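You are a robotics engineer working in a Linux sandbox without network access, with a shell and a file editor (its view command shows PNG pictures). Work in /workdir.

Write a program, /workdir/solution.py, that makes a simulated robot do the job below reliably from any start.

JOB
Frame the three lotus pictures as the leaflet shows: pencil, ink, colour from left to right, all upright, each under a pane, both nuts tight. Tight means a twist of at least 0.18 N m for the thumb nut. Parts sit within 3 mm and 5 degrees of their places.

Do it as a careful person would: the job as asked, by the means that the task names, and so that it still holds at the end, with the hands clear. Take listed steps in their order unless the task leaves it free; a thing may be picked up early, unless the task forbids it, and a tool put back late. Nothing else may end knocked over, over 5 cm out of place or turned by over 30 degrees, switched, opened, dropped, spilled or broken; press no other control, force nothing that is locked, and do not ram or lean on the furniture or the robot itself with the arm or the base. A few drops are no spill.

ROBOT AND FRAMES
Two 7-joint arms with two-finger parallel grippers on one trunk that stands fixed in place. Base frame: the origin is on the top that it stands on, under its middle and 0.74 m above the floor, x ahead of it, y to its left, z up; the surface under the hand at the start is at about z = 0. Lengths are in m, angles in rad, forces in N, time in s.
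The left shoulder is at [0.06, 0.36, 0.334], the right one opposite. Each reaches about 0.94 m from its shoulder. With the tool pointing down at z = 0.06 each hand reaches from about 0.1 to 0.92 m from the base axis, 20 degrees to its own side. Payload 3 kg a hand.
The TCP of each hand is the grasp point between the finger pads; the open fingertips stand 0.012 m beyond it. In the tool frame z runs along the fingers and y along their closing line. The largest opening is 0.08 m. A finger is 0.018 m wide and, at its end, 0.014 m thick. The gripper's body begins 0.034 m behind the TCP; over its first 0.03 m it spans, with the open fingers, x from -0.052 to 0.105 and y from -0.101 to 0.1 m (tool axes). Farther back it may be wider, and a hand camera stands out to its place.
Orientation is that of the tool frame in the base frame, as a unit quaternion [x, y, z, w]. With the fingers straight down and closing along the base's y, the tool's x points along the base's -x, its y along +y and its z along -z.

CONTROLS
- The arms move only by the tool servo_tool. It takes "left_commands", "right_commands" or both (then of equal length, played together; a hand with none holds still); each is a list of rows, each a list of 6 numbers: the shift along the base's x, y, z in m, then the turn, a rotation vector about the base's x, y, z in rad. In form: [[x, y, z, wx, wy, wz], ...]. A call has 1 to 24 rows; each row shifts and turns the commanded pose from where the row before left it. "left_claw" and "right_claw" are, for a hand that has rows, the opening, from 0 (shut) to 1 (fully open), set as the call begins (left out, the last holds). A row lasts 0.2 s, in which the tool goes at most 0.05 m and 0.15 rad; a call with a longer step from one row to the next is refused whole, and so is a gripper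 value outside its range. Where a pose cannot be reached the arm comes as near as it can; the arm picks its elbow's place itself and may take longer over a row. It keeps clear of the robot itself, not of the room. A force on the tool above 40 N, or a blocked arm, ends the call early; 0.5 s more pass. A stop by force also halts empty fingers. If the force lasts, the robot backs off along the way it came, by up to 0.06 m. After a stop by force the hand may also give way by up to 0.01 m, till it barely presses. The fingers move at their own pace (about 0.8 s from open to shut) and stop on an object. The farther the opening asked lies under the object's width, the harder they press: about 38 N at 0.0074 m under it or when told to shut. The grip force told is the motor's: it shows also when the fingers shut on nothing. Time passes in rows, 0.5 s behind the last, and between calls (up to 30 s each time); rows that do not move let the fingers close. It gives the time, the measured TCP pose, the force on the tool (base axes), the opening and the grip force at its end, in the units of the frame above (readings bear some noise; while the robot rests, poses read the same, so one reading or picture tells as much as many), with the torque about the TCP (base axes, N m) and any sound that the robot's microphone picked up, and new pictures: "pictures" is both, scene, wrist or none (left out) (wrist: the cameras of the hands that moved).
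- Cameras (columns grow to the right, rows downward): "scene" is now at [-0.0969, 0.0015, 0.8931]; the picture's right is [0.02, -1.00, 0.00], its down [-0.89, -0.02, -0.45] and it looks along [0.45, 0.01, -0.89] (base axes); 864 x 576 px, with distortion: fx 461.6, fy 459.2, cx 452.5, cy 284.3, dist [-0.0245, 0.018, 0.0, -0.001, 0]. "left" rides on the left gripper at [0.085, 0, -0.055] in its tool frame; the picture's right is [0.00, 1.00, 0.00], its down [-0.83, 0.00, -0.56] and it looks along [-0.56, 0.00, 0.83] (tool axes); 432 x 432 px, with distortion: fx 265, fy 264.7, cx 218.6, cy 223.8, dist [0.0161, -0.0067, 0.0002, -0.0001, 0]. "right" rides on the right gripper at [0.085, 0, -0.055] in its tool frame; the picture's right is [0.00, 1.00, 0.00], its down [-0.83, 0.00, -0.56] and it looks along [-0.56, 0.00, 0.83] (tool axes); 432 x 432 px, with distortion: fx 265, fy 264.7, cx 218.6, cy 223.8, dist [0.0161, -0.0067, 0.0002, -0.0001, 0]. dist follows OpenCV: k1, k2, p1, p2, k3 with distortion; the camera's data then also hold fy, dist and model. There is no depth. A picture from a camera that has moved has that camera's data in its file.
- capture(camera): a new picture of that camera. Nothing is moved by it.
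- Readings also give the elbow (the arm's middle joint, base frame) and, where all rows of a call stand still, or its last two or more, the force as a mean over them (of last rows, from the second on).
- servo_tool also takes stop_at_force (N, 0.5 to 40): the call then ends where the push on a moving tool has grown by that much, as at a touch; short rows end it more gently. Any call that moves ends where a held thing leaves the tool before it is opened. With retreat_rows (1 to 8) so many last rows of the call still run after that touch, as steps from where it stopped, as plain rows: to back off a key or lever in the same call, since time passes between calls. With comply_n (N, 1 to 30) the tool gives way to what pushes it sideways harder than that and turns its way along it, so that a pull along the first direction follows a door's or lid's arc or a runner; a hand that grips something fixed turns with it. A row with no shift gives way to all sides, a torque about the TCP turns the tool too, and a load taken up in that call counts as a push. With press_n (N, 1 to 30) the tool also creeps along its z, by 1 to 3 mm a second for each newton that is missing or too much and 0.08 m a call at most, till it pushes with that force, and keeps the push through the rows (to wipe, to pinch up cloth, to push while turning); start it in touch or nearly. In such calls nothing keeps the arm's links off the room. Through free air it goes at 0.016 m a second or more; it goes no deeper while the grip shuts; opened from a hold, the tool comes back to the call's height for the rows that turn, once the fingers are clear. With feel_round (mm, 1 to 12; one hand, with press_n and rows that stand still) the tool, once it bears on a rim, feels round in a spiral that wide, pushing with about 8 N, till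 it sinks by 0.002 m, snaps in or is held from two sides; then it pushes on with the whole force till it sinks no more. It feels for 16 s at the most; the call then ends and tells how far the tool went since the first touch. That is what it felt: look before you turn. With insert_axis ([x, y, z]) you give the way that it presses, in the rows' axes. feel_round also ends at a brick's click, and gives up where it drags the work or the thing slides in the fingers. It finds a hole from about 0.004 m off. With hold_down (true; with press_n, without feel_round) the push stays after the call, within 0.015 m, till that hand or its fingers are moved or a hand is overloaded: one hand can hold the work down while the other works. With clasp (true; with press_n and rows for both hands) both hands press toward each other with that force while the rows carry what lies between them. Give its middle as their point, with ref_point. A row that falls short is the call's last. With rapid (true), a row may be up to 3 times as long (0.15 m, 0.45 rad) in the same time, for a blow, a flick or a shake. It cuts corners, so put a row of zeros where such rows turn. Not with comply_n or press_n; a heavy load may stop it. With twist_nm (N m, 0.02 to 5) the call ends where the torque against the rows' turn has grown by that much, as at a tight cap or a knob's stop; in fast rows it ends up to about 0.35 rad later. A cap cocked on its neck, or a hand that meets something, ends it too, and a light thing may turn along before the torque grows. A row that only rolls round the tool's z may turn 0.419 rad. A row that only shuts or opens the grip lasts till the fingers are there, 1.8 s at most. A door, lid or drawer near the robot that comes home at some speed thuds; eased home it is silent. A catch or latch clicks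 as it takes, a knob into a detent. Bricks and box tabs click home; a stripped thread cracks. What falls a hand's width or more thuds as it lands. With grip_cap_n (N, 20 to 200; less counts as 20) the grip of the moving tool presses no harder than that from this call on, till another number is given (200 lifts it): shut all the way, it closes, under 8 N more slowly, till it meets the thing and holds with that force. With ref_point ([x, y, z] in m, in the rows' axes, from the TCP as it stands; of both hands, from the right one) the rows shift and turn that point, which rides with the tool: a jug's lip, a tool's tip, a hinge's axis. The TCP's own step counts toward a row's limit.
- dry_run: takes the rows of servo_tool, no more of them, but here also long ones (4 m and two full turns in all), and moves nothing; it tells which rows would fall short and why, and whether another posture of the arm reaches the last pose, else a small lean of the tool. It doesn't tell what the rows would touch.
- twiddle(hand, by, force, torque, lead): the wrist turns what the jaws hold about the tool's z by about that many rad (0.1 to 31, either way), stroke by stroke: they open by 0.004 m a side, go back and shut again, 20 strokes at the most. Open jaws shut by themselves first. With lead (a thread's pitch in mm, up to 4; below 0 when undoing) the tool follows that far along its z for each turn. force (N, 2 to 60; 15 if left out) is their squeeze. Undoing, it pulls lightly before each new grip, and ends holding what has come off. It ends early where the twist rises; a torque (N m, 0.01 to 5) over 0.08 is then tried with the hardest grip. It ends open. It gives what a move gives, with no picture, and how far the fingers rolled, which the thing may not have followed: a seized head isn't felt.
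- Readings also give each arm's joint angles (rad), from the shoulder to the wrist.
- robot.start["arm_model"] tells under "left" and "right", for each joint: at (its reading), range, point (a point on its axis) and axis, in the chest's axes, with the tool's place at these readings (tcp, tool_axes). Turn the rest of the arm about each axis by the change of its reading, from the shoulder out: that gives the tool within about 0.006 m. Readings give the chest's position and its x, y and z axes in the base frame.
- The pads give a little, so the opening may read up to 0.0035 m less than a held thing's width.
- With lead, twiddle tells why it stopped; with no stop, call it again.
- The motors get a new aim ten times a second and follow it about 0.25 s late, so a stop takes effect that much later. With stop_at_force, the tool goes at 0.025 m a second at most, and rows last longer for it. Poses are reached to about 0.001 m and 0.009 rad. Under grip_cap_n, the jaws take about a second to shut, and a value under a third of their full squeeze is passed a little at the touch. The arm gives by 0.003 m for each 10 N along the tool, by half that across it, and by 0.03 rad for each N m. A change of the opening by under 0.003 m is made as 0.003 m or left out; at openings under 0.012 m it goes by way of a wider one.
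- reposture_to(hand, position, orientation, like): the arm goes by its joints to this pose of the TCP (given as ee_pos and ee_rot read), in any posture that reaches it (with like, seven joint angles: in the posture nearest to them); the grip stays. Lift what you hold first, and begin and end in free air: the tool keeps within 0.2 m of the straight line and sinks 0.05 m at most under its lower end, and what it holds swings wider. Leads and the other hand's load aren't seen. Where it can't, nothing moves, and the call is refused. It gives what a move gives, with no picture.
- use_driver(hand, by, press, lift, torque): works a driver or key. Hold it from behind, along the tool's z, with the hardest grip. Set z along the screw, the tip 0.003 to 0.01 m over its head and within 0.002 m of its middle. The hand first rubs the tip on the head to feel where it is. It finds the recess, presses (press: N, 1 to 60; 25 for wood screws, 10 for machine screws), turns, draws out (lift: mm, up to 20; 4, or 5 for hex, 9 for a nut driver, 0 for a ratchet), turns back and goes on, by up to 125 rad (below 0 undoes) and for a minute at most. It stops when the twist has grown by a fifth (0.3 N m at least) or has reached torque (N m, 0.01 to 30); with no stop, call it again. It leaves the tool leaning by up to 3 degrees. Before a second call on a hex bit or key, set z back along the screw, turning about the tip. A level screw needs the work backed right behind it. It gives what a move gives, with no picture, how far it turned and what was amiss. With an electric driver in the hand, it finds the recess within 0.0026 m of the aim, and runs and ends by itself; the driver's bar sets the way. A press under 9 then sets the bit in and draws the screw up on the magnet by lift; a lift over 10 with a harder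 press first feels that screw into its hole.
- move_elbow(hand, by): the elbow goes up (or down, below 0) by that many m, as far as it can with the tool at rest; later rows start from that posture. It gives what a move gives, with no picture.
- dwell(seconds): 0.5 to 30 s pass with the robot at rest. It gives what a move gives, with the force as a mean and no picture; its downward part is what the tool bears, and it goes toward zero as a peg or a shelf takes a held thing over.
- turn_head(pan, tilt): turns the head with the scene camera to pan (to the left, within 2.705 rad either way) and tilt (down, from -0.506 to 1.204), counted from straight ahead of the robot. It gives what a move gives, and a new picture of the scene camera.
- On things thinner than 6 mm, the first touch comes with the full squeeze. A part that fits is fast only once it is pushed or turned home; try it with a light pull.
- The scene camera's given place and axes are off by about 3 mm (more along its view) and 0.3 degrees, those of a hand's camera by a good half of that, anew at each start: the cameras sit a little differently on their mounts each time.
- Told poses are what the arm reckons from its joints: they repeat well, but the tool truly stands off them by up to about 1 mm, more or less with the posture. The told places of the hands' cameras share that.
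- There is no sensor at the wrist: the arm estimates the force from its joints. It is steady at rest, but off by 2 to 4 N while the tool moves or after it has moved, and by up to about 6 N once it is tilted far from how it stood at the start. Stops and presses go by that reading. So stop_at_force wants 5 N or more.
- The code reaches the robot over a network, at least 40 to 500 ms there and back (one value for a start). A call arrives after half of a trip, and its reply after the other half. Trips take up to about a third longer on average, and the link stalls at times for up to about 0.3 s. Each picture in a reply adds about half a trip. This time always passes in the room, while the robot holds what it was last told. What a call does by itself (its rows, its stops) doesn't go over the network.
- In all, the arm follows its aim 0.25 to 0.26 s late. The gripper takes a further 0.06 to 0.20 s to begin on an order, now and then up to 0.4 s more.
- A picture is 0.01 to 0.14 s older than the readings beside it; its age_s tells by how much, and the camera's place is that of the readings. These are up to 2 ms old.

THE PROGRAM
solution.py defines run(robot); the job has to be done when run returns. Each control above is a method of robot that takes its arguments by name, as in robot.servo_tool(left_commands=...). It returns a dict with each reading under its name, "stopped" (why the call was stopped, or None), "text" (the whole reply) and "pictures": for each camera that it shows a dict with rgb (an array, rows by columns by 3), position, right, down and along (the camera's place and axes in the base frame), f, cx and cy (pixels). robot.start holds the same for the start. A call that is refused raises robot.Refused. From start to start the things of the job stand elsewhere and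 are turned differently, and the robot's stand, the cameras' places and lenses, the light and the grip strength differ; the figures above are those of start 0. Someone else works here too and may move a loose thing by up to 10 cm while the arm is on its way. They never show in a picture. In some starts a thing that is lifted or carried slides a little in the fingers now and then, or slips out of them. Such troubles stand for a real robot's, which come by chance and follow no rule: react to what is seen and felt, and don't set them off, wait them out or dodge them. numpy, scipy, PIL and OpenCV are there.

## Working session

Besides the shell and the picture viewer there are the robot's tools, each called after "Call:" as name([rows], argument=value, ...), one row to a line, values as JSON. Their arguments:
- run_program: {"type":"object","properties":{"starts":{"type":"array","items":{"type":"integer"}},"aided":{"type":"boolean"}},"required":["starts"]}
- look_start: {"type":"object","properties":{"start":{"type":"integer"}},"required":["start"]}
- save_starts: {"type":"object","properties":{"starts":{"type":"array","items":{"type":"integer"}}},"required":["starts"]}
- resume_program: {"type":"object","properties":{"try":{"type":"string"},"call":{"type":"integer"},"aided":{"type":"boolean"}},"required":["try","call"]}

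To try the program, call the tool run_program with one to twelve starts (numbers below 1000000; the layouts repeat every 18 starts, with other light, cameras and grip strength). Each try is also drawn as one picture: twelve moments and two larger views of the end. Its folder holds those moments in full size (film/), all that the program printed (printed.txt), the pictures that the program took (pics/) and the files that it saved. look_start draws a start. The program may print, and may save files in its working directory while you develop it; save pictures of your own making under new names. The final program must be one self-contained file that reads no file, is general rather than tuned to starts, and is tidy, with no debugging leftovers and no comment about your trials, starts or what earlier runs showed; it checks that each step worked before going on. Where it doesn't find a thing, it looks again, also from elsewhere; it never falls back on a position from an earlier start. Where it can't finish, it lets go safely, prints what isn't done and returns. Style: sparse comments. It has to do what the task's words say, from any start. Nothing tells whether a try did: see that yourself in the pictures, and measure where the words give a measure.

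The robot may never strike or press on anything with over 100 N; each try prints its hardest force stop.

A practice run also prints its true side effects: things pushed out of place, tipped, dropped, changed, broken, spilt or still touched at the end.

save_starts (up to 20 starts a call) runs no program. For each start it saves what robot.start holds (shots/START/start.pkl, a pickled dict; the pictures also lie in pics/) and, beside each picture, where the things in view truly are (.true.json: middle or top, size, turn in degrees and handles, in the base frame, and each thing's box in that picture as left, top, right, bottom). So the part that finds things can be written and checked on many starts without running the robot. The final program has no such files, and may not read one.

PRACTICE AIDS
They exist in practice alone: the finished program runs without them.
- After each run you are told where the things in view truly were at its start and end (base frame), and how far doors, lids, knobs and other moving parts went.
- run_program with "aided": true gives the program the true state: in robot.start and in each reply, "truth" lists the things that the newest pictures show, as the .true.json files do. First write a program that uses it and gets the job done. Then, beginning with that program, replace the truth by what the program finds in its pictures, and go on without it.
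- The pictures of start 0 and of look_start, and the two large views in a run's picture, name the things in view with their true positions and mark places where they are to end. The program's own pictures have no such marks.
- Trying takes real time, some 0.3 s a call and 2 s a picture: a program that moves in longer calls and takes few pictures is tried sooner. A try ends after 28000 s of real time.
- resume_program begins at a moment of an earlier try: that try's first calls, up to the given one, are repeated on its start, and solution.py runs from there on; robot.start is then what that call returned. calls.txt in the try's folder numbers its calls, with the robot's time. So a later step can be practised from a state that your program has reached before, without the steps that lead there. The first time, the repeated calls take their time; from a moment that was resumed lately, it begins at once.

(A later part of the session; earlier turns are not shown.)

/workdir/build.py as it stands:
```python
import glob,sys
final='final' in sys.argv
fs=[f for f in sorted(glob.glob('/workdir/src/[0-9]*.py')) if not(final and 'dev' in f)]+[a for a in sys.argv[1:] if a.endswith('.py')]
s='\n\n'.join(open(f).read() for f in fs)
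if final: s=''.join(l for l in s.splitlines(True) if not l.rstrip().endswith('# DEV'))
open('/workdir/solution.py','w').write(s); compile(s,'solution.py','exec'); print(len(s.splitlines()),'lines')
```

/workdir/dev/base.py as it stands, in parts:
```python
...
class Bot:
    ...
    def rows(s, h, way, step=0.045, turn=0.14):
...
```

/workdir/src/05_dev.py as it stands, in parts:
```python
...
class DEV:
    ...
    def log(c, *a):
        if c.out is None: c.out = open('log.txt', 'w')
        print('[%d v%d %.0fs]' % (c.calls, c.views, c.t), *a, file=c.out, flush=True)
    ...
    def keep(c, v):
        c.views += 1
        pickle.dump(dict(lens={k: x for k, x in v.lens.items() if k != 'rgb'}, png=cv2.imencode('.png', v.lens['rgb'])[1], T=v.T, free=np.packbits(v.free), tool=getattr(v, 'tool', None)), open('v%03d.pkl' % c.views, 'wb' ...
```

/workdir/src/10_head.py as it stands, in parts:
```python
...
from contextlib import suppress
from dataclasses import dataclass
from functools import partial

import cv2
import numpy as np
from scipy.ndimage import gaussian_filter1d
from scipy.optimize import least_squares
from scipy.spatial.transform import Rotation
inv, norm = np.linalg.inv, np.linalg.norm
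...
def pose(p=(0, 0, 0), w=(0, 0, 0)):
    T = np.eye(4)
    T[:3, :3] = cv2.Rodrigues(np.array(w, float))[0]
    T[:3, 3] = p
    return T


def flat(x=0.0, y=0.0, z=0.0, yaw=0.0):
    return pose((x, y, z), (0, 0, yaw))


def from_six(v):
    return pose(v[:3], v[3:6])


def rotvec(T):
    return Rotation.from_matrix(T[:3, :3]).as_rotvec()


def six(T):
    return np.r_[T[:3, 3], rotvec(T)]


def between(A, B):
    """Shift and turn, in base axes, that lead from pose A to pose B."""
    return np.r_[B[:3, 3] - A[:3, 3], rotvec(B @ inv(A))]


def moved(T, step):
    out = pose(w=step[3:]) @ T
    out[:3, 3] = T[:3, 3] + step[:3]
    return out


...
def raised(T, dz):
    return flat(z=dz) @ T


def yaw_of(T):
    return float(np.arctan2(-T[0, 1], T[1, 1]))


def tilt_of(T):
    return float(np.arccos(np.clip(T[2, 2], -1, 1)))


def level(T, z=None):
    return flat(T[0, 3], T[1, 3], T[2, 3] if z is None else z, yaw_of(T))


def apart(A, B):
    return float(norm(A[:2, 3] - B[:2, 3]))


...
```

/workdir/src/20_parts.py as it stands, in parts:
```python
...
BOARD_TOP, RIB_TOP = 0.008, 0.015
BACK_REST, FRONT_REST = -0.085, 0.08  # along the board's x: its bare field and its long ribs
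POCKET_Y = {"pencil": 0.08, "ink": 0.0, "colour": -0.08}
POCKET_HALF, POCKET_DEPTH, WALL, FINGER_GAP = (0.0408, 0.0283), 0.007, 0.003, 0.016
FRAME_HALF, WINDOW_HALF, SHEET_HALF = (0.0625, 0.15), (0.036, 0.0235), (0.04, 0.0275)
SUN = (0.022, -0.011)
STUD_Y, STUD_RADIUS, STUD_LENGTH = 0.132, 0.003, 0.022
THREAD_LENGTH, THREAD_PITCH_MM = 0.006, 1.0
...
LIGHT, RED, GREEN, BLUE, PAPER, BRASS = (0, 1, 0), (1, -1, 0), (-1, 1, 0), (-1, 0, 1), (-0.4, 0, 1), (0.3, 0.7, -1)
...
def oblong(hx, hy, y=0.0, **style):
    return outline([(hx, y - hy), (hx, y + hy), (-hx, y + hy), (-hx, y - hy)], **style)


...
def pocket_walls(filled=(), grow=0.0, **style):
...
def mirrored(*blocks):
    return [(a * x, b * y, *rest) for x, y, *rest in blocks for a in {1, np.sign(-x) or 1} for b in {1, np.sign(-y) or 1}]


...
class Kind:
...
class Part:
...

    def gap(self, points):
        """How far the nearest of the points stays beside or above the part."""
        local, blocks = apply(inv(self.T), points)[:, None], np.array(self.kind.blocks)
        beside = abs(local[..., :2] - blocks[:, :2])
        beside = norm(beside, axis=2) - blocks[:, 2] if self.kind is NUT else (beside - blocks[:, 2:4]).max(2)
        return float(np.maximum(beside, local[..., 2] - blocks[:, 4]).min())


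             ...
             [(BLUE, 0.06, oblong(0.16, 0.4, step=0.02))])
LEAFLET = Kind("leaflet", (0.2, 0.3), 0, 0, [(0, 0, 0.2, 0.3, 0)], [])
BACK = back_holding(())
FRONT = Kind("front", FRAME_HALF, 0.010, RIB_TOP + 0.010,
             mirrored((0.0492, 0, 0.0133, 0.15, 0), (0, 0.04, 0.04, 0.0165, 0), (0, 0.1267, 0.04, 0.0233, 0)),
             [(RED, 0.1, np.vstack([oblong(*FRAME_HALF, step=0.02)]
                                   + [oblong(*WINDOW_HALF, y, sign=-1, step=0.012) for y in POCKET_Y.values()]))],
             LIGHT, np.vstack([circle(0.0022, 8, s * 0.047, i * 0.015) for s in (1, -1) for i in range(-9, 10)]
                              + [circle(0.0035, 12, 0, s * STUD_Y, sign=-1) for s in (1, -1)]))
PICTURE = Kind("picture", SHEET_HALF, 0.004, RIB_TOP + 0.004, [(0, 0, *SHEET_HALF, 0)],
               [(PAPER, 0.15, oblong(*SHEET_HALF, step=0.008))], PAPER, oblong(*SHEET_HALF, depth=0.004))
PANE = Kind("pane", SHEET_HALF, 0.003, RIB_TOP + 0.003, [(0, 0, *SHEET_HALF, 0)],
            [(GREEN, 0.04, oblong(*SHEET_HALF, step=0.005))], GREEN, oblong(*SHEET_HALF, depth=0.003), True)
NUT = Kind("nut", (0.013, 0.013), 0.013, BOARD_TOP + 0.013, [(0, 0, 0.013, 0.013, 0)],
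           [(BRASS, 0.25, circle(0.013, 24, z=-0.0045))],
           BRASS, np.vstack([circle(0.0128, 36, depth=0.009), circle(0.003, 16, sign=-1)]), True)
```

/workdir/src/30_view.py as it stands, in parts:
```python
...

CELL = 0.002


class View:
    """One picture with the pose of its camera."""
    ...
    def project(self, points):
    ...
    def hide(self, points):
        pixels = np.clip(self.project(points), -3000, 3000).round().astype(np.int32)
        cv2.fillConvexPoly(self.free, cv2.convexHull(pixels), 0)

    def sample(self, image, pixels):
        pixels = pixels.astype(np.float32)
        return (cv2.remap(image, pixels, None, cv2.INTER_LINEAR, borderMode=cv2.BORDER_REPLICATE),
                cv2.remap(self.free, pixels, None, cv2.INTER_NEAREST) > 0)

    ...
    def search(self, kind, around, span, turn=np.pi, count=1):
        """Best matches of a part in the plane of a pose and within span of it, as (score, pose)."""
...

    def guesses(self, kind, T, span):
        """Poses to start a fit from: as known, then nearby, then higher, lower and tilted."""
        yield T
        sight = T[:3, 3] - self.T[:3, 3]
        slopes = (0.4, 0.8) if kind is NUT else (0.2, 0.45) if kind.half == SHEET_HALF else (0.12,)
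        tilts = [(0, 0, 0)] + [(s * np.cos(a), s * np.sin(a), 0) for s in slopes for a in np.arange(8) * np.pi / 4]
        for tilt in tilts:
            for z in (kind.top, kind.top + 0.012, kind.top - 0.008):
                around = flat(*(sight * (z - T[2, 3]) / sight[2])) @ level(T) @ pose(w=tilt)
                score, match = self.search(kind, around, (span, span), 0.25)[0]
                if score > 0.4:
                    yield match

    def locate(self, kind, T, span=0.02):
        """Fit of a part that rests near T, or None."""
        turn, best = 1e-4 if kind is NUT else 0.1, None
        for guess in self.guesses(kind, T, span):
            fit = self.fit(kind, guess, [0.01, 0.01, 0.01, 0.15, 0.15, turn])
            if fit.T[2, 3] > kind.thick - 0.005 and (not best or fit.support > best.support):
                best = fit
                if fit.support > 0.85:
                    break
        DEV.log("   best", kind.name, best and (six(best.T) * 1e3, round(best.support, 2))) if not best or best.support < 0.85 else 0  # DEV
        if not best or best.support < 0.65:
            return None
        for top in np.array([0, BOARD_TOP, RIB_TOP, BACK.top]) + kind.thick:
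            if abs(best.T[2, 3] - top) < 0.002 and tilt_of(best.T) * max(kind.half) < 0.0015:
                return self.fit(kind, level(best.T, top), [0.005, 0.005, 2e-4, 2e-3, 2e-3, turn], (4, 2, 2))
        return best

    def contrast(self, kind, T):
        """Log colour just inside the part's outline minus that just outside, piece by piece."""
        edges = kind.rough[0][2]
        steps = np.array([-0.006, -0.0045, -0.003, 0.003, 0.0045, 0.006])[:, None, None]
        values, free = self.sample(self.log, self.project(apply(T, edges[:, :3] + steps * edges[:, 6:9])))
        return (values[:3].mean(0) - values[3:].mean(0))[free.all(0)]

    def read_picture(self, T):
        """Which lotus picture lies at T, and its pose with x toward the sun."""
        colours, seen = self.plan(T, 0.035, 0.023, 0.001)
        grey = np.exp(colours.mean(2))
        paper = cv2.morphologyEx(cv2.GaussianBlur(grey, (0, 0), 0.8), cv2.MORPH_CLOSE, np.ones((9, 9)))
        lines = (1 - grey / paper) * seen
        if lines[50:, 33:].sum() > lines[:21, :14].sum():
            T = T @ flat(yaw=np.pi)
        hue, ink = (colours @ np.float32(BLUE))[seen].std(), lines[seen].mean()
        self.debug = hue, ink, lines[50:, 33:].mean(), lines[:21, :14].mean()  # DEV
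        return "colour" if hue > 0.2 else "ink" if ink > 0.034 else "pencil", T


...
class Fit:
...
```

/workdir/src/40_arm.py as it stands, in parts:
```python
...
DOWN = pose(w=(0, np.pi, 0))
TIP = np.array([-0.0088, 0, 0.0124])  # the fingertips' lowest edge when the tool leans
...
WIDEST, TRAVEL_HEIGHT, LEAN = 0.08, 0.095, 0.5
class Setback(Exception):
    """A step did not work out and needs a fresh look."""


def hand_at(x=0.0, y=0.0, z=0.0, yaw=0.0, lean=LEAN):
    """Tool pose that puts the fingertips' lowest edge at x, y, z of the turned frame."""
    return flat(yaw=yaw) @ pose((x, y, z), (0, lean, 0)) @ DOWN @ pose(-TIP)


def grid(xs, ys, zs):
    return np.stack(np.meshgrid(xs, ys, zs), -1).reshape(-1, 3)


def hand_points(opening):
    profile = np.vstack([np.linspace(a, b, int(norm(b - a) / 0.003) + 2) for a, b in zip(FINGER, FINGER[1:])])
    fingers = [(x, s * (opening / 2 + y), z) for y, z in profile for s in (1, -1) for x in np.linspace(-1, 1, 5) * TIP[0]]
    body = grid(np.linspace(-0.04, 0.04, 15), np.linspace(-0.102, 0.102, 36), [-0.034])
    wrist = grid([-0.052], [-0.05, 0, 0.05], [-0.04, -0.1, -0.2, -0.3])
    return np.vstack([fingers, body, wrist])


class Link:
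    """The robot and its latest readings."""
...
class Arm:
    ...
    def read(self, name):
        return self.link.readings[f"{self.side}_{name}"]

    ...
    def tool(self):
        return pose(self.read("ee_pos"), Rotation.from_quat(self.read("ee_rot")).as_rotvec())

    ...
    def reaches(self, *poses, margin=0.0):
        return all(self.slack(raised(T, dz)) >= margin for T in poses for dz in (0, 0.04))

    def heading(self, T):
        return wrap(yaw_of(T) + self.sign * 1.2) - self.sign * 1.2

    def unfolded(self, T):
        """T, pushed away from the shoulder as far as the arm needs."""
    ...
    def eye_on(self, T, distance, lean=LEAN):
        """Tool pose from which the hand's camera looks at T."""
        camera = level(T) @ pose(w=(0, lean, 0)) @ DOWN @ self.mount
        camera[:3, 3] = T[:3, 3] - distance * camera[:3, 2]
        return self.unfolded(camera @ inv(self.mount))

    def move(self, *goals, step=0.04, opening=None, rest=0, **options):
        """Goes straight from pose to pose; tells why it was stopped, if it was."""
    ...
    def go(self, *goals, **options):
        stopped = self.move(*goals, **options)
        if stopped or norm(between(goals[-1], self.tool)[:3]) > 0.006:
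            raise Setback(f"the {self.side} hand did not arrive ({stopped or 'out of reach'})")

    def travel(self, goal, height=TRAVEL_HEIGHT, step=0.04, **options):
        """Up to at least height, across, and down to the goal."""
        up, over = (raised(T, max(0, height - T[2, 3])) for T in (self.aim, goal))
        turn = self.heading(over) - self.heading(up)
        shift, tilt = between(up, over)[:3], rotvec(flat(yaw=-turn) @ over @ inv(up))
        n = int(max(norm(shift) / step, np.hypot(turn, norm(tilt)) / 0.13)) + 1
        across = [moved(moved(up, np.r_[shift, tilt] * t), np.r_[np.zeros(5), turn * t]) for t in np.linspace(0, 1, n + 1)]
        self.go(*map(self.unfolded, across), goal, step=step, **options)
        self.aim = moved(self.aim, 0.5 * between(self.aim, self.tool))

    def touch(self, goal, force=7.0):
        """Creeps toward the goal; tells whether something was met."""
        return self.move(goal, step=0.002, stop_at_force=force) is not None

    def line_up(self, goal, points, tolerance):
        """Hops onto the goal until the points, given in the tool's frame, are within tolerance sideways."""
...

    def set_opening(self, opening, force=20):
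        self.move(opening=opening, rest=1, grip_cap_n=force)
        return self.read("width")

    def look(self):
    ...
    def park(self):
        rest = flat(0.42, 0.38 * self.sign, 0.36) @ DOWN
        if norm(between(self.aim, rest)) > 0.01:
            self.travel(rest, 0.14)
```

```bash
cd /workdir && cp -r src src_old2 && python - <<'E'
import re
def sub(f,a,b):
    s=open(f).read(); assert s.count(a)==1,(f,a,s.count(a)); open(f,'w').write(s.replace(a,b))
f='src/20_parts.py'
s=open(f).read()
a=s.index('    def gap(self'); b=s.index('LEAFLET =')
s=s[:a]+'''    def depth(self, points, margin=0.0):
        """How far each point lies under the top of whatever of the part is within margin of it."""
        local, blocks = apply(inv(self.T), points)[:, None], np.array(self.kind.blocks)
        beside = abs(local[..., :2] - blocks[:, :2])
        beside = norm(beside, axis=2) - blocks[:, 2] if self.kind is NUT else (beside - blocks[:, 2:4]).max(2)
        return np.where(beside < margin, blocks[:, 4] - local[..., 2], -1).max(1)

    def covers(self, T, margin=0.0):
        return bool((abs(apply(inv(self.T), T[:3, 3])[:2]) < np.array(self.kind.half) + margin).all())


def back_holding(pictures, panes):
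    """The frame back with pictures and panes in these pockets."""
    rough = [(LIGHT, 0.15, pocket_walls(pictures, 0.0012, step=0.02)), (RED, 0.1, oblong(*FRAME_HALF, step=0.02))]
    blocks = mirrored((0, 0, *FRAME_HALF, -POCKET_DEPTH), (0.0517, 0, 0.0108, 0.15, 0), (0, 0.137, 0.0625, 0.013, 0),
                      (0, STUD_Y, STUD_RADIUS, STUD_RADIUS, STUD_LENGTH),
                      *[(0.03, y, 0.014, WALL / 2, 0) for y in (0.0298, 0.0502, 0.1098)])
    blocks += [(0, POCKET_Y[name], *SHEET_HALF, 0 if name in panes else -0.003) for name in pictures]
    return Kind("back", FRAME_HALF, 0.019, BOARD_TOP + 0.019, blocks, rough,
                LIGHT, pocket_walls(POCKET_Y, depth=POCKET_DEPTH))


BOARD = Kind("board", (0.16, 0.4), BOARD_TOP, BOARD_TOP,
             [(0, 0, 0.16, 0.4, 0), (0, 0, 2, 2, -BOARD_TOP)]
             + [(FRONT_REST, y, 0.05, 0.003, RIB_TOP - BOARD_TOP) for y in (-0.12, -0.04, 0.04, 0.12)]
             + [(x + dx, y, 0.003, 0.017, RIB_TOP - BOARD_TOP) for x, y in SHEET_RESTS for dx in (0.025, -0.025)],
             [(BLUE, 0.06, oblong(0.16, 0.4, step=0.02))])
'''+s[b:]
s=s.replace('BACK = back_holding(())','BACK = back_holding((), ())')
s=s.replace('POCKET_Y = {','SHEET_RESTS = [(x, s * y) for x, y in ((0.045, 0.215), (-0.085, 0.215), (-0.085, 0.32)) for s in (1, -1)]\nPOCKET_Y = {')
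open(f,'w').write(s)

f='src/30_view.py'
s=open(f).read()
a=s.index('    def guesses('); b=s.index('    def read_picture')
s=s[:a]+'''    def guesses(self, kind, T, span):
        """Poses to start a fit from: as known, then nearby, then higher, lower and tilted."""
        yield T
        sight = T[:3, 3] - self.T[:3, 3]
        slopes = (0.4, 0.8) if kind is NUT else (0.2, 0.45)
        tilts = [(0, 0, 0)] + [(s * np.sin(a), s * np.cos(a), 0) for s in slopes for a in np.arange(8) * np.pi / 4]
        for tilt in tilts:
            for z in kind.top + np.array([0, 0.012, -0.008, 0.028]):
                around = flat(*(sight * (z - T[2, 3]) / sight[2])) @ level(T) @ pose(w=tilt)
                score, match = self.search(kind, around, (span, span), 0.25)[0]
                if score > 0.4:
                    yield match

    def locate(self, kind, T, span=0.02):
        """Fit of a part that rests near T, or None."""
        turn, best = 1e-4 if kind is NUT else 0.1, Fit(T, 0.0, ())
        for guess in self.guesses(kind, T, span):
            fit = self.fit(kind, guess, [0.01, 0.01, 0.01, 0.15, 0.15, turn])
            if fit.support > best.support and self.plausible(kind, fit.T):
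                best = fit
                if fit.support > 0.85:
                    break
        DEV.log("   best", kind.name, six(best.T) * 1e3, round(best.support, 2)) if best.support < 0.85 else 0  # DEV
        if best.support < 0.65:
            return None
        for top in np.array([0, BOARD_TOP, RIB_TOP, BACK.top - POCKET_DEPTH, BACK.top]) + kind.thick:
            if abs(best.T[2, 3] - top) < 0.002 and tilt_of(best.T) * max(kind.half) < 0.0015:
                return self.fit(kind, level(best.T, top), [0.005, 0.005, 2e-4, 2e-3, 2e-3, turn], (4, 2, 2))
        return best

    def plausible(self, kind, T):
        """No part lies in the table, and a pane only tints what is behind it."""
        if kind is PANE:
            steps = np.array([-0.006, -0.0045, -0.003, 0.003, 0.0045, 0.006])[:, None, None]
            values, free = self.sample(self.log, self.project(apply(T, kind.edges[:, :3] + steps * kind.edges[:, 6:9])))
            contrast = (values[:3].mean(0) - values[3:].mean(0))[free.all(0)]
            tinted = (abs(contrast @ GREEN - PANE_TINT) < 0.065) & (abs(contrast @ LIGHT) < 0.25)
            if tinted.sum() <= 0.8 * len(tinted):
                return False
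        return T[2, 3] > kind.thick - 0.005

'''+s[b:]
s=s.replace('CELL = 0.002\n','CELL = 0.002\nPANE_TINT = 0.1\n')
open(f,'w').write(s)

f='src/40_arm.py'
sub(f,'''    """A step did not work out and needs a fresh look."""
''','''    """A step did not work out and has to be tried again."""


class Missing(Setback):
    """A part is not where it was thought to be."""
''')
s=open(f).read()
a=s.index('    def travel('); b=s.index('    def touch')
s=s[:a]+'''    def way(self, start, goal, step):
        """Poses from start to goal, turning the way round that the wrist allows."""
        turn = self.heading(goal) - self.heading(start)
        shift, tilt = between(start, goal)[:3], rotvec(flat(yaw=-turn) @ goal @ inv(start))
        n = int(max(norm(shift) / step, np.hypot(turn, norm(tilt)) / 0.13)) + 1
        return [self.unfolded(moved(moved(start, np.r_[shift, tilt] * t), np.r_[np.zeros(5), turn * t]))
                for t in np.linspace(0, 1, n + 1)]

    def travel(self, goal, height=TRAVEL_HEIGHT, **options):
        """Up to at least height, across, and down to the goal."""
        up, over = (raised(T, max(0, height - T[2, 3])) for T in (self.aim, goal))
        self.go(*self.way(up, over, 0.04), goal, **options)
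        self.aim = moved(self.aim, 0.5 * between(self.aim, self.tool))

'''+s[b:]
open(f,'w').write(s)
E
cat > src/50_bench.py <<'E'
# ---------------------------------------------------------------- where things are

LEAST_SCORE = {"board": 0.25, "back": 0.5, "front": 0.5, "picture": 0.7, "pane": 0.6, "nut": 0.65}
LOOKOUTS = [(0.02, -0.3), (0.02, 0.3), (0.06, 0), (-0.14, 0), (0.02, -0.5), (0.16, -0.36), (0.16, 0.36)]


def footprint(kind, margin=0.0):
    """Points all over a part's underside."""
    hx, hy = np.array(kind.half) + margin
    return grid(np.linspace(-hx, hx, int(hx / 0.0025) + 2), np.linspace(-hy, hy, int(hy / 0.0025) + 2), [-kind.thick])


def pane_in(tint):
    """The pane-shaped patch with the most tint in a plan of millimetre cells, as (mean tint, pose)."""
    patches = []
    for degrees in np.arange(-90, 90, 1.5):
        shape = cv2.warpAffine(np.pad(np.ones((79, 55), np.float32), ((11, 11), (23, 23))),
                               cv2.getRotationMatrix2D((50, 50), degrees, 1), (101, 101))
        _, mean, _, (j, i) = cv2.minMaxLoc(cv2.filter2D(tint, -1, shape / shape.sum(), borderType=cv2.BORDER_CONSTANT))
        patches.append((mean, (i - tint.shape[0] // 2) / 1000, (j - tint.shape[1] // 2) / 1000, 0, np.radians(degrees)))
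    mean, *place = max(patches)
    return mean, flat(*place)


class Bench:
    """Keeps track of the parts."""

    def __init__(self, link, arms):
        self.link, self.arms = link, arms
        self.scene_shift = np.zeros(2)
        self.board = self.back = self.front = None
        self.loose, self.mistaken, self.lookouts = [], [], []
        self.pictures, self.panes, self.closed, self.nuts = [], [], False, []
        self.watcher = self.hue_before = None

    @property
    def frame(self):
        return self.front if self.closed else self.back

    def others(self, part):
        leaflet = Part(LEAFLET, self.board.T @ pose((0.17, 0, -BOARD_TOP), (0, -1, 0)) @ flat(0.15))
        nuts = [Part(NUT, self.front.T @ flat(0, y, NUT.thick)) for y in self.nuts]
        back = Part(BACK, raised(self.front.T, -FRONT.thick)) if self.closed else self.back
        return [p for p in (self.board, leaflet, back, self.front, *nuts, *self.loose) if p is not part]

    def depth(self, part, points, margin):
        return np.max([other.depth(points, margin) for other in self.others(part)], 0)

    def settle(self, part):
        """Lowers the part's pose onto whatever lies under it."""
        T, points = level(part.T, part.kind.thick), footprint(part.kind, -0.002)
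        ground = self.depth(part, apply(T, points), 0.001)
        points[:, 2] = 1
        along_x, along_y, z = linprog([0, 0, 1], -points, -ground, bounds=(-0.5, 0.5)).x
        part.T = T @ pose((0, 0, z), (np.arctan(along_y), -np.arctan(along_x), 0)) @ flat(z=part.kind.thick)
        part.T = raised(part.T, -part.kind.thick)

    def arms_for(self, T):
        return sorted(self.arms, key=lambda arm: -arm.sign * (T[1, 3] - self.board.T[1, 3] + 0.05))

    def engage(self, arm):
        """Gives the board over to one arm."""
        for other in self.arms:
            if other is not arm:
                other.park()
        if not arm.calibrated:
            self.calibrate(arm)
        return arm

    def survey(self):
        """Finds the parts in a picture of the scene camera."""
        for arm in self.arms:
            arm.park()
        view = View(self.link("capture", camera="scene")["pictures"]["scene"])
        view.T = flat(*self.scene_shift) @ view.T
        DEV.keep(view)  # DEV

        def find(kind, span, turn=np.pi):
            score, T = view.search(kind, flat(0.33, 0, kind.top), span, turn)[0]
            DEV.log("  scene", kind.name, "%.2f (%d %d %d)" % (score, *T[:2, 3] * 1e3, np.degrees(yaw_of(T))))  # DEV
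            if score < LEAST_SCORE[kind.name]:
                raise Missing(f"the {kind.name} is not in sight")
            return Part(kind, T)

        self.board, self.front = find(BOARD, (0.12, 0.2), 0.25), find(FRONT, (0.22, 0.3))
        if self.closed:
            self.front.T = level(self.front.T, BACK.top + FRONT.thick)
        elif not self.back or not self.back.covers(self.front.T, 0.04):
            self.back = find(back_holding(self.pictures, self.panes), (0.22, 0.3))
        self.loose, self.lookouts = [], list(LOOKOUTS)
        self.gather(view, self.board.T @ flat(-0.03), (0.25, 0.54), self.mistaken)

    def gather(self, view, around, span, mistaken=()):
        """Adds the pictures, nuts and panes in a view that are not yet accounted for."""
        for kind, count in ((PICTURE, 5), (NUT, 5), (PANE, 14)):
            for score, T in view.search(kind, level(around, kind.top), span, count=count):
                if score < LEAST_SCORE[kind.name] or not view.plausible(kind, T):
                    continue
                name, T = view.read_picture(T) if kind is PICTURE else ("", T)
                laid = [Part(PICTURE, self.frame.T @ flat(y=POCKET_Y[n]), n) for n in self.pictures]
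                parts = [*self.others(None), *laid, *mistaken]
                known = [p.T for p in parts if p.kind is kind and p.name == name]
                known += [p.T @ flat(*SUN) for p in parts if kind is NUT and p.name == "colour"]
                *there, here, beside = view.project([K[:3, 3] for K in known + [T, T @ flat(0.015)]])
                if all(norm(pixel - here) > norm(beside - here) for pixel in there):
                    self.loose.append(Part(kind, T, name))
                    DEV.log("  found", name or kind.name, "%.2f (%d %d %d)" % (score, *T[:2, 3] * 1e3, np.degrees(yaw_of(T))))  # DEV

    def find(self, kind, needed, name=""):
        """The loose part of this kind that is nearest to the frame; looks round while some are missing."""
        def known():
            return [part for part in self.loose if part.kind is kind and part.name == name]

        if kind is PANE and len(known()) < needed and not any(self.back.covers(p.T, 0.04) for p in known()):
            pane = Part(PANE, self.back.T)
            self.loose += [pane] * self.spot_pane(pane)
        while len(known()) < needed and self.lookouts:
            T = self.board.T @ flat(*self.lookouts.pop(0))
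            arm = self.engage(self.arms_for(T)[0])
            T[1, 3] = min(T[1, 3], self.arms[0].shoulder[1])
            arm.travel(arm.eye_on(T, 0.3), opening=WIDEST, rest=1)
            self.gather(arm.look(), T, (0.2, 0.22))
        if not known():
            raise Missing(f"no {name or 'loose'} {kind.name} is in sight")
        return min(known(), key=lambda part: apart(part.T, self.frame.T))

    def sight(self, arm, part, eye, span=0.02, **options):
        """Updates the part's pose from a picture that the hand takes at eye."""
        arm.travel(eye, rest=1, **options)
        view = arm.look()
        fit = view.locate(part.kind, part.T, span)
        if not fit:
            raise Missing(f"the {part.kind.name} is not where it was")
        DEV.log("  sight", arm.side, part.kind.name, six(fit.T) * 1e3, "moved", between(part.T, fit.T) * 1e3, "%.2f" % fit.support)  # DEV
        part.T = fit.T
        return view, fit

    def hue_of_back(self, arm):
        view, _ = self.sight(arm, self.back, arm.eye_on(self.back.T @ flat(0.025), 0.26), opening=WIDEST)
        colours, seen = view.plan(raised(self.back.T, -PANE.thick), 0.13, 0.22, 0.001)
        return np.where(seen, colours @ np.float32(GREEN), np.nan)

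    def watch_back(self, arm):
        """Notes how the back looks before a pane comes near it."""
        self.watcher, self.hue_before = arm, self.hue_of_back(arm)

    def spot_pane(self, pane):
        """Finds a pane on the back by the tint that it has added there."""
        if not self.watcher:
            return False
        change = np.nan_to_num(self.hue_of_back(self.engage(self.watcher)) - self.hue_before)
        tint, place = pane_in(np.clip(cv2.GaussianBlur(change, (0, 0), 1), -PANE_TINT, 2 * PANE_TINT))
        DEV.log("  tint %.3f" % tint, six(place) * 1e3)  # DEV
        DEV.picture(change * 800 + 80)  # DEV
        if tint < 0.45 * PANE_TINT:
            return False
        pane.T = self.back.T @ place
        self.settle(pane)
        return True

    def inspect(self, arm, part):
        """Takes a close look at a part and at its neighbours."""
        if part.kind is PANE and self.back.covers(part.T, 0.04) and self.spot_pane(part):
            return
        try:
            view, _ = self.sight(self.engage(arm), part, arm.eye_on(pose(part.T[:3, 3]), 0.19), 0.035, opening=WIDEST)
        except Missing:
            self.mistaken.append(part)
            raise
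        if part.kind is PICTURE:
            part.name, part.T = view.read_picture(part.T)
        for other in (*self.loose, self.frame):
            if other is not part and part.kind is not FRONT and other.covers(part.T, 0.06):
                other.T = (view.locate(other.kind, other.T, 0.01) or other).T

    def calibrate(self, arm):
        """Finds how the hand's camera sits on its mount, from several views of the frame."""
        frame = self.frame
        surveyed, (x, y, z) = frame.T, frame.T[:3, 3]
        shots = [self.sight(arm, frame, arm.eye_on(flat(max(x, 0.24), y, z, arm.sign * yaw), distance, lean))
                 for distance, yaw, lean in ((0.22, 0, LEAN), (0.19, -1.2, LEAN), (0.17, -2.1, 0),
                                             (0.17, -0.8, 0), (0.17, 0.4, 0), (0.16, 0, LEAN))]
        height_spread = 0.0001 if tilt_of(frame.T) < 0.02 else 0.01

        def misfit(x):
            errors = [x[:3] / 0.003, x[3:6] / 0.005, [(x[8] - z) / height_spread]]
            for view, fit in shots:
                view.T = view.told @ from_six(x[:6])
                errors.append(view.misfit(from_six(x[6:]), fit.marks) * 0.3)
            return np.concatenate(errors)

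        best = least_squares(misfit, np.r_[np.zeros(6), six(frame.T)], x_scale=0.001)
        DEV.log("calibrate", arm.side, best.x * 1e3, "res %.2f" % (best.fun.std() / 0.3))  # DEV
        if best.fun.std() > 0.3:
            raise Missing("the frame moved while it was looked at")
        arm.mount_error, arm.calibrated, frame.T = from_six(best.x[:6]), True, from_six(best.x[6:])
        if not self.scene_shift.any():
            self.scene_shift = np.clip(between(surveyed, frame.T)[:2], -0.012, 0.012)
            for part in (self.board, self.front, *self.loose):
                part.T = flat(*self.scene_shift) @ part.T

    def rests_for(self, part):
        """Free places on the board to set a part down, the best first."""
        kind, steps = part.kind, np.arange(-10, 11) * 0.01
        shifts = sorted(grid(steps, steps, [0]), key=norm)
        if kind.half == SHEET_HALF:
            spots = sorted((self.board.T @ flat(*rest) for rest in SHEET_RESTS), key=partial(apart, part.T))
        else:
            spots = [self.board.T @ flat(BACK_REST if part is self.back else FRONT_REST) @ pose(s) for s in shifts]
        for spot in spots:
            spot = level(spot, kind.top)
            if self.board.covers(spot, -0.06) and self.depth(part, apply(spot, footprint(kind)), 0.006).max() < 0.001:
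                yield spot
E
cat > src/60_job.py <<'E'
# ---------------------------------------------------------------- the job

TWIST, LEAST_TWIST = 0.28, 0.22
LOWEST_CARRY = 0.026
MOST_SETBACKS, MOST_MOVES = 15, 70


@dataclass
class Grip:
    hand: np.ndarray  # the tool's pose in the part's frame
    width: float
    opening: float
    force: float


def grips(kind, fitting):
    """Ways to hold a part, best first; fewer of them serve for fitting it than for moving it."""
    if kind.half == SHEET_HALF:
        return [Grip(hand_at(x, 0, z - kind.thick, yaw, lean), 0.055, opening, 20)
                for x in ((-0.001,) if fitting else (-0.001, 0.01, -0.012, 0.02, -0.022))
                for yaw in (0, np.pi) for lean in (LEAN, 0.6, 0.7, 0.25, 0)[:3 if fitting else 5]
                for z in (-0.0005, 0.0005) for opening in (0.064, 0.061)]
    if kind is FRONT:
        return [Grip(hand_at(0.012, y, -0.008, yaw, lean), 0.033, 0.046, 200)
                for yaw in (0, np.pi) for lean in (0.3, 0) for y in (0.04, -0.04)]
    if kind is NUT:
        return [Grip(hand_at(-TIP[0] * (1 - 1.5 * lean), 0, z, yaw, lean), 0.025, 0.036, 30)
                for z in ((-0.0108,) if fitting else (-0.0108, -0.006, -0.0025))
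                for lean in ((0,) if fitting else (0, 0.3, 0.6))
                for yaw in sorted(np.arange(-11, 13) * np.pi / 12, key=abs)]
    return [Grip(hand_at(0.034, y, -0.006, yaw, 0), 0.0234, 0.036, 200) for yaw in (0, np.pi) for y in (0.04, -0.04)]


def sits_at(part, target, below=0.0015):
    """Whether the part lies in its place, or as much below it as is allowed."""
    corners = grid([-1, 1], [-1, 1], [0]) * [*part.kind.half, 0] * (part.kind is not NUT)
    off = apply(part.T, corners) - apply(target, corners)
    DEV.log("  off", part.kind.name, abs(off[:, :2]).max() * 1e3, off[:, 2] * 1e3) if abs(off).max() < 0.02 else 0  # DEV
    beside, above = {"front": (0.015, 0.0015), "nut": (0.004, 0.003)}.get(part.kind.name, (0.003, 0.002))
    return abs(off[:, :2]).max() < beside and -below < off[:, 2].mean() and off[:, 2].max() < above


class Job:
    def __init__(self, robot):
        self.link = Link(robot)
        self.arms = [Arm(self.link, "left"), Arm(self.link, "right")]
        self.bench = Bench(self.link, self.arms)
        self.room_made = False

    def arms_for(self, part):
        """The arms, the handier one first."""
        return sorted(self.bench.arms_for(part.T), key=lambda arm: apart(arm.aim, part.T) > 0.05)

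    def plan(self, part, target, fitting=False):
        """An arm and a grip that take the part to its target, and what is in the fingers' way."""
        options, others = [], self.bench.others(part)
        choice = sorted(grips(part.kind, fitting), key=lambda g: part.kind is NUT and
                        int(tilt_of(part.T @ g.hand @ DOWN) / 0.35))
        for arm in self.arms_for(part):
            for grip in choice:
                if not arm.reaches(part.T @ grip.hand, target @ grip.hand):
                    continue
                hand = np.vstack([hand_points(grip.opening), hand_points(grip.width)])
                points = np.vstack([apply(T @ grip.hand, hand) for T in (part.T, target)[:1 if fitting else 2]])
                depths = [other.depth(points, 0.0015).max() for other in others]
                if max(depths) < 0:
                    return arm, grip, None
                options.append((max(depths), arm, grip, others[np.argmax(depths)]))
        DEV.log("  tight", part.kind.name, *[(round(o[0], 4), o[3].kind.name) for o in sorted(options, key=lambda o: o[0])[:1]])  # DEV
        return min(options, key=lambda option: option[0], default=[None] * 4)[1:]

    def reach_for(self, arm, part, grip):
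        """Lowers the open fingers round a part."""
        over = raised(part.T @ grip.hand, 0.04)
        if part.kind is PANE and self.bench.back.covers(part.T, 0.04):
            arm.travel(over)
        else:
            self.bench.sight(arm, part, over, 0.006, opening=WIDEST)
        goal = part.T @ grip.hand
        arm.go(raised(goal, 0.025), opening=grip.opening, grip_cap_n=grip.force, step=0.01, rest=1)
        if not arm.touch(goal) and arm.tool[2, 3] - goal[2, 3] > 0.0005:
            arm.touch(moved(arm.aim, between(arm.tool, goal)))
        DEV.log("  at grip", between(goal, arm.tool) * 1e3, six(grip.hand @ DOWN)[[0, 2, 4, 5]] * 1e3, arm.read("joint angles"))  # DEV
        if arm.tool[2, 3] - goal[2, 3] > max(0.002, 0.3 * min(part.kind.thick, 0.012)):
            raise Missing(f"something is in the way of the {part.kind.name}")

    def pick(self, arm, part, grip):
        self.reach_for(arm, part, grip)
        width = arm.set_opening(0, grip.force)
        DEV.log("  shut", width, arm.read("grip_force"))  # DEV
        if abs(width - grip.width + 0.0007) > 0.003:
            raise Missing(f"the grip missed the {part.kind.name}")
        arm.load, arm.grip, arm.hold = part, grip, inv(arm.tool) @ part.T
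        DEV.lifted(arm)  # DEV
        arm.go(raised(arm.aim, 0.01), step=0.005)

    def carry(self, arm, *goals):
        """Takes the load from goal to goal, just above whatever it passes."""
        load, path = arm.load, [arm.aim]
        points = np.vstack([apply(arm.hold, footprint(load.kind)), hand_points(arm.grip.width)])
        for goal in goals:
            path += arm.way(path[-1], goal @ inv(arm.hold), 0.018)[1:]
        lifts = [max(self.bench.depth(load, there, 0.01).max() + 0.008, LOWEST_CARRY - there[:, 2].min(), 0)
                 for there in (apply(T, points) for T in path)]
        heights = maximum_filter1d([T[2, 3] + lift for T, lift in zip(path, lifts)], 3)
        arm.go(*[raised(T, z - T[2, 3]) for T, z in zip(path, heights)], step=0.025, rest=1)

    def check_hold(self, arm):
        """Measures how the load sits in the fingers, and blanks it out of the view that is returned."""
        view, kind = arm.look(), arm.load.kind
        spread = [0.005, 0.005, 0.002, 1e-4, 1e-4, 1e-4] if kind is NUT else [0.005, 0.002, 0.002, 0.02, 0.1, 0.02]
        fits = [view.fit(kind, view.tool @ arm.hold, spread, reaches) for reaches in ((4, 2, 2), (20, 12, 7, 4, 2, 2))]
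        fit = max(fits, key=lambda f: f.support)
        DEV.log("  hold", six(inv(view.tool @ arm.hold) @ fit.T) * 1e3, ["%.2f" % f.support for f in fits], len(fit.marks[0]))  # DEV
        if fit.support < 0.6:
            raise Setback(f"the {kind.name} is not seen in the hand")
        arm.hold = inv(view.tool) @ fit.T
        view.hide(apply(fit.T, [*footprint(kind, 0.003), *footprint(kind, 0.003) * [1, 1, 0]]))
        return view

    def release(self, arm):
        arm.load.T, arm.load = arm.tool @ arm.hold, None
        arm.set_opening(arm.grip.width + 0.005, arm.grip.force)
        arm.go(raised(arm.aim, 0.012), step=0.004)

    def set_down(self, arm, spot):
        self.carry(arm, raised(spot, 0.015))
        arm.touch(raised(spot @ inv(arm.hold), -0.01))
        self.release(arm)

    def put_aside(self, part):
        DEV.log("ASIDE", part.kind.name)  # DEV
        self.bench.inspect(self.arms_for(part)[0], part)
        for spot in islice(self.bench.rests_for(part), 6):
            arm, grip, _ = self.plan(part, spot)
            if arm:
                self.pick(self.bench.engage(arm), part, grip)
                return self.set_down(arm, spot)
        raise Missing(f"the {part.kind.name} cannot be moved")

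    def insert(self, arm, seat, depth):
        """Lowers the load by depth into its seat on the frame, and lets go of it there."""
        frame, kind = self.bench.frame, arm.load.kind
        aside = flat(*{"front": (0.055, 0, 0.035), "nut": (0.035, 0, 0.015)}.get(kind.name, (-0.0175, 0, 0.05)))
        ends = [(0, s * STUD_Y, 0) if kind is FRONT else (*(s * np.array(kind.half)), 0) for s in (1, -1)]
        y = (inv(frame.T) @ arm.load.T)[1, 3]
        round_stud = [frame.T @ flat(0.056, np.sign(y) * d, 0.005) for d in (0.19, 0.08)
                      if kind.half == SHEET_HALF and abs(y) > 0.1]
        for attempt in range(5):
            self.carry(arm, *round_stud * (not attempt), frame.T @ seat @ aside)
            view = self.check_hold(arm)
            fit = view.fit(frame.kind, frame.T, [0.003, 0.003, 2e-4, 2e-3, 2e-3, 0.02], (4, 2, 2))
            DEV.log("  frame again", between(frame.T @ seat, fit.T @ seat) * 1e3, "%.2f" % fit.support, len(fit.marks[0]))  # DEV
            if fit.support < 0.5:
                raise Missing("the frame is not where it was")
            if attempt or apart(fit.T @ seat, frame.T @ seat) > 0.0015:
                frame.T = fit.T
            goal = level(frame.T) @ seat @ inv(arm.hold)
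            goal = DEV.spoil(goal, kind, attempt)  # DEV
            arm.line_up(raised(goal, depth + 0.0015), apply(arm.hold, ends), 0.0003)
            arm.touch(raised(arm.aim, -depth - 0.0055), 6)
            DEV.log("  seated", kind.name, between(goal, arm.tool) * 1e3)  # DEV
            if kind is NUT and arm.tool[2, 3] - goal[2, 3] > 0.003:
                arm.move(rest=4, press_n=6, feel_round=3)
            elif kind.half == SHEET_HALF and arm.tool[2, 3] - goal[2, 3] > 0.3 * depth:
                arm.rub()
                DEV.log("  rubbed", kind.name, between(goal, arm.tool) * 1e3, arm.read("ft_force"))  # DEV
            if arm.tool[2, 3] - goal[2, 3] < min(0.35 * depth, 0.002):
                return self.release(arm)
            arm.go(raised(arm.aim, depth + 0.005), step=0.006)
        raise Setback(f"the {kind.name} does not go in")

    def is_seated(self, part, seat, **allowance):
        self.bench.inspect(self.arms_for(part)[0], part)
        return sits_at(part, self.bench.frame.T @ seat, **allowance)

    def bring(self, part, seat, depth):
        """Takes a part to its seat, or first does what that needs."""
        bench = self.bench
        target = bench.frame.T @ seat
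        arm, grip, blocker = self.plan(part, target, fitting=True)
        DEV.log("BRING", part.kind.name, part.name, arm and arm.side)  # DEV
        movable = bench.loose + [bench.front] * (not bench.closed)
        if blocker in movable and blocker.T[2, 3] > part.T[2, 3]:
            return self.put_aside(blocker)
        hides_back = part is bench.front and bench.back.covers(part.T, 0.05)
        if blocker or not arm or hides_back or part.kind is NUT and tilt_of(part.T) > 0.2:
            return self.put_aside(part)
        bench.engage(arm)
        if part.kind is PANE and not bench.back.covers(part.T, 0.04):
            bench.watch_back(arm)
        bench.sight(arm, bench.frame, arm.unfolded(raised(target @ grip.hand, 0.055)), opening=WIDEST)
        self.pick(arm, part, grip)
        self.insert(arm, seat, depth)

    def make_room(self):
        """Lays the back and the front square on their own fields of the board."""
        bench = self.bench
        for arm in reversed(self.arms):
            if not arm.calibrated:
                bench.engage(arm)
        for part in (bench.back, bench.front):
            rest = next(bench.rests_for(part), part.T)
            if apart(rest, part.T) > 0.02 or abs(yaw_of(inv(rest) @ part.T)) > 0.1:
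                self.put_aside(part)
                return bench.inspect(self.arms_for(part)[0], part)
        self.room_made = True

    def note_laid(self, part, laid, name):
        bench = self.bench
        DEV.log("LAID", name, part.kind.name)  # DEV
        laid.append(name)
        bench.loose.remove(part)
        bench.back.kind = back_holding(bench.pictures, bench.panes)

    def lay_picture(self, name):
        picture, seat = self.bench.find(PICTURE, 1, name), flat(0, POCKET_Y[name], -PANE.thick)
        seated = self.is_seated(picture, seat)
        if picture.name != name:
            raise Missing(f"that is not the {name} picture")
        if seated:
            return self.note_laid(picture, self.bench.pictures, name)
        self.bring(picture, seat, POCKET_DEPTH)

    def lies_flush(self, pane):
        """Feels whether both ends of a pane are down in the pocket."""
        ends = [level(pane.T, self.bench.back.T[2, 3]) @ hand_at(x) for x in (0.03, -0.03)]
        arm = self.bench.engage(max(self.arms_for(pane), key=lambda arm: arm.reaches(*ends)))
        arm.travel(raised(ends[0], 0.02), opening=0.03)
        for end in ends:
            arm.go(raised(end, 0.008), step=0.02)
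            arm.touch(raised(end, -0.005), 6)
            proud = arm.tool[2, 3] - end[2, 3]
            DEV.log("  proud %.2f" % (proud * 1e3))  # DEV
            arm.go(raised(end, 0.012))
            if proud > 0.0014:
                return False
        return True

    def lay_pane(self):
        bench = self.bench
        pane = bench.find(PANE, len(POCKET_Y) - len(bench.panes))
        name = min((name for name in POCKET_Y if name not in bench.panes),
                   key=lambda name: min(apart(pane.T, bench.back.T @ flat(y=POCKET_Y[name])), 0.04))
        seat = flat(y=POCKET_Y[name])
        if self.is_seated(pane, seat) and self.lies_flush(pane):
            return self.note_laid(pane, bench.panes, name)
        self.bring(pane, seat, PANE.thick)

    def close(self):
        front, seat = self.bench.front, flat(z=FRONT.thick)
        self.bench.closed = self.is_seated(front, seat)
        if not self.bench.closed:
            self.bring(front, seat, STUD_LENGTH)

    def tighten(self, nut):
        """Runs a nut down its stud; tells whether the twist rose to a tight one."""
        nut.T = level(nut.T)
        arm, grip, _ = self.plan(nut, nut.T, fitting=True)
        if not arm:
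            raise Missing("the stud is out of reach")
        self.reach_for(self.bench.engage(arm), nut, replace(grip, force=200))
        for by, torque in ((31, TWIST), (14, TWIST), (3, LEAST_TWIST)):
            stopped = self.link("twiddle", hand=arm.side, by=by, torque=torque, lead=THREAD_PITCH_MM)["stopped"]
            if stopped:
                break
        arm.aim = arm.tool
        arm.go(raised(arm.aim, 0.03), step=0.01)
        return "twist" in (stopped or "")

    def fasten(self):
        bench = self.bench
        nut = bench.find(NUT, 2 - len(bench.nuts))
        seats = {y: flat(0, y, NUT.thick + THREAD_LENGTH) for y in (STUD_Y, -STUD_Y) if y not in bench.nuts}
        y = min(seats, key=lambda y: (not self.plan(nut, bench.front.T @ seats[y], True)[0],
                                      apart(nut.T, bench.front.T @ seats[y])))
        if not self.is_seated(nut, seats[y], below=0.01):
            return self.bring(nut, seats[y], STUD_LENGTH - FRONT.thick - THREAD_LENGTH)
        if not self.tighten(nut) or not self.is_seated(nut, flat(0, y, NUT.thick), below=0.01):
            raise Setback("the nut is not tight yet")
        DEV.log("TIGHT", y)  # DEV
        bench.loose.remove(nut)
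        bench.nuts.append(y)

    def steps_left(self):
        bench = self.bench
        return ([("frame back", self.make_room)] * (not self.room_made)
                + [(f"{name} picture", partial(self.lay_picture, name)) for name in POCKET_Y if name not in bench.pictures]
                + [("pane", self.lay_pane)] * (len(POCKET_Y) - len(bench.panes))
                + [("frame front", self.close)] * (not bench.closed)
                + [("thumb nut", self.fasten)] * (2 - len(bench.nuts)))

    def let_go(self, arm):
        """Sets down what the hand still holds, notes where a lost load fell, and lifts the hand clear."""
        if arm.holds():
            with suppress(Setback, StopIteration):
                self.set_down(arm, next(T for T in self.bench.rests_for(arm.load) if arm.reaches(T @ inv(arm.hold))))
        if arm.holds():
            arm.touch(raised(arm.aim, -0.07))
        if arm.load:
            arm.load.T = arm.tool @ arm.hold
            self.bench.settle(arm.load)
            DEV.log("  fell", six(arm.load.T) * 1e3)  # DEV
            arm.load = None
        arm.set_opening(arm.read("width") + 0.005)
        arm.move(arm.unfolded(raised(arm.aim, max(0, TRAVEL_HEIGHT - arm.aim[2, 3]))), step=0.01)

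    def run(self):
        for arm in self.arms:
            arm.move(raised(arm.aim, 0.04))
        setbacks, surveyed = 0, False
        for _ in range(MOST_MOVES):
            if not self.steps_left() or setbacks > MOST_SETBACKS:
                break
            try:
                if not surveyed:
                    self.bench.survey()
                    surveyed = True
                self.steps_left()[0][1]()
            except Setback as setback:
                print(f"Setback: {setback}")
                DEV.log("SETBACK", setback)  # DEV
                setbacks, surveyed = setbacks + 1, surveyed and not isinstance(setback, Missing)
                for arm in self.arms:
                    self.let_go(arm)
        for arm in self.arms:
            with suppress(Setback):
                arm.park()
        left = [name for name, _ in self.steps_left()]
        print("Not done: " + ", ".join(left) if left else "The pictures are framed.")


def run(robot):
    DEV.robot(robot)  # DEV
    Job(robot).run()
E
python - <<'E'
def sub(f,a,b):
    s=open(f).read(); assert s.count(a)==1,(f,a,s.count(a)); open(f,'w').write(s.replace(a,b))
f='/workdir/src/10_head.py'
sub(f,'import dataclass\n','import dataclass, replace\n')
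sub(f,'import partial\n','import partial\nfrom itertools import islice\n')
sub(f,'import gaussian_filter1d','import gaussian_filter1d, maximum_filter1d')
sub(f,'import least_squares','import least_squares, linprog')
f='/workdir/src/40_arm.py'
sub(f,'''    def set_opening(''','''    def rub(self):
        """Circles a little while pressing lightly."""
        pressed = raised(self.aim, -0.0015)
        circle = [flat(0.0025 * np.cos(a), 0.0025 * np.sin(a)) @ pressed for a in np.arange(13) * np.pi / 4]
        self.go(pressed, *circle, pressed, step=0.002)

    def holds(self):
        return bool(self.load) and abs(self.read("width") - self.grip.width) < 0.005

    def set_opening(''')
sub(f,'''        if stopped or norm(between(goals[-1], self.tool)[:3]) > 0.006:
            raise Setback(f"the {self.side} hand did not arrive ({stopped or 'out of reach'})")''','''        if self.load and not self.holds():
            raise Setback(f"the {self.load.kind.name} slipped out of the fingers")
        if stopped or norm(between(goals[-1], self.tool)[:3]) > 0.006:
            raise Missing(f"the {self.side} hand did not arrive ({stopped or 'out of reach'})")''')
f='/workdir/src/50_bench.py'
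sub(f,'''        T, points = level(part.T, part.kind.thick), footprint(part.kind, -0.002)
        ground = self.depth(part, apply(T, points), 0.001)
        points[:, 2] = 1
        along_x, along_y, z = linprog([0, 0, 1], -points, -ground, bounds=(-0.5, 0.5)).x
''','''        T, points = level(part.T, 0), footprint(part.kind, -0.002) * [1, 1, 0]
        ground = self.depth(part, apply(T, points), 0.001)
        along_x, along_y, z = linprog([0, 0, 1], -points - [0, 0, 1], -ground, bounds=(-0.5, 0.5)).x
''')
sub(f,'''        part.T = raised(part.T, -part.kind.thick)
''','')
open('/workdir/src/05_dev.py','a').write('''    rng = np.random.default_rng(); DROP = {}; SPOIL = {}; left = None; drops = 0; MOST = 6
    @classmethod
    def picture(c, im): cv2.imwrite('d%03d.png' % c.views, np.clip(im, 0, 255).astype(np.uint8)[::-1, ::-1])
    @classmethod
    def spoil(c, goal, kind, attempt):
        if attempt or kind.name not in c.SPOIL: return goal
        a = c.rng.uniform(0, 6.3); d = c.SPOIL[kind.name] * np.array([np.cos(a), np.sin(a)])
        c.log('  SPOIL', d * 1e3); return flat(*d) @ goal
    @classmethod
    def lifted(c, arm):
        c.arm = arm; c.left = None
        if c.drops < c.MOST and c.rng.random() < c.DROP.get(arm.load.kind.name, 0): c.left = int(c.rng.integers(4, 34))
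    @classmethod
    def robot(c, robot):
        plain = robot.servo_tool
        def servo_tool(**a):
            if c.left is None or not c.arm.load: return plain(**a)
            h = c.arm.side; rows = a[h + '_commands']
            if len(rows) < c.left or 'stop_at_force' in a:
                c.left -= len(rows); c.left = None if 'stop_at_force' in a else c.left
                return plain(**a)
            plain(**dict(a, **{h + '_commands': rows[:c.left]})); c.left = None; c.drops += 1
            plain(**{h + '_commands': [[0] * 6], h + '_claw': (c.arm.grip.width + 0.012) / 0.08})
            r = plain(**{h + '_commands': [[0] * 6]})
            c.log('DROPPED', c.arm.load.kind.name, r[h + '_ee_pos'])
            return dict(r, stopped='dev drop')
        robot.servo_tool = servo_tool
''')
E
python build.py
```

```text
1187 lines
```

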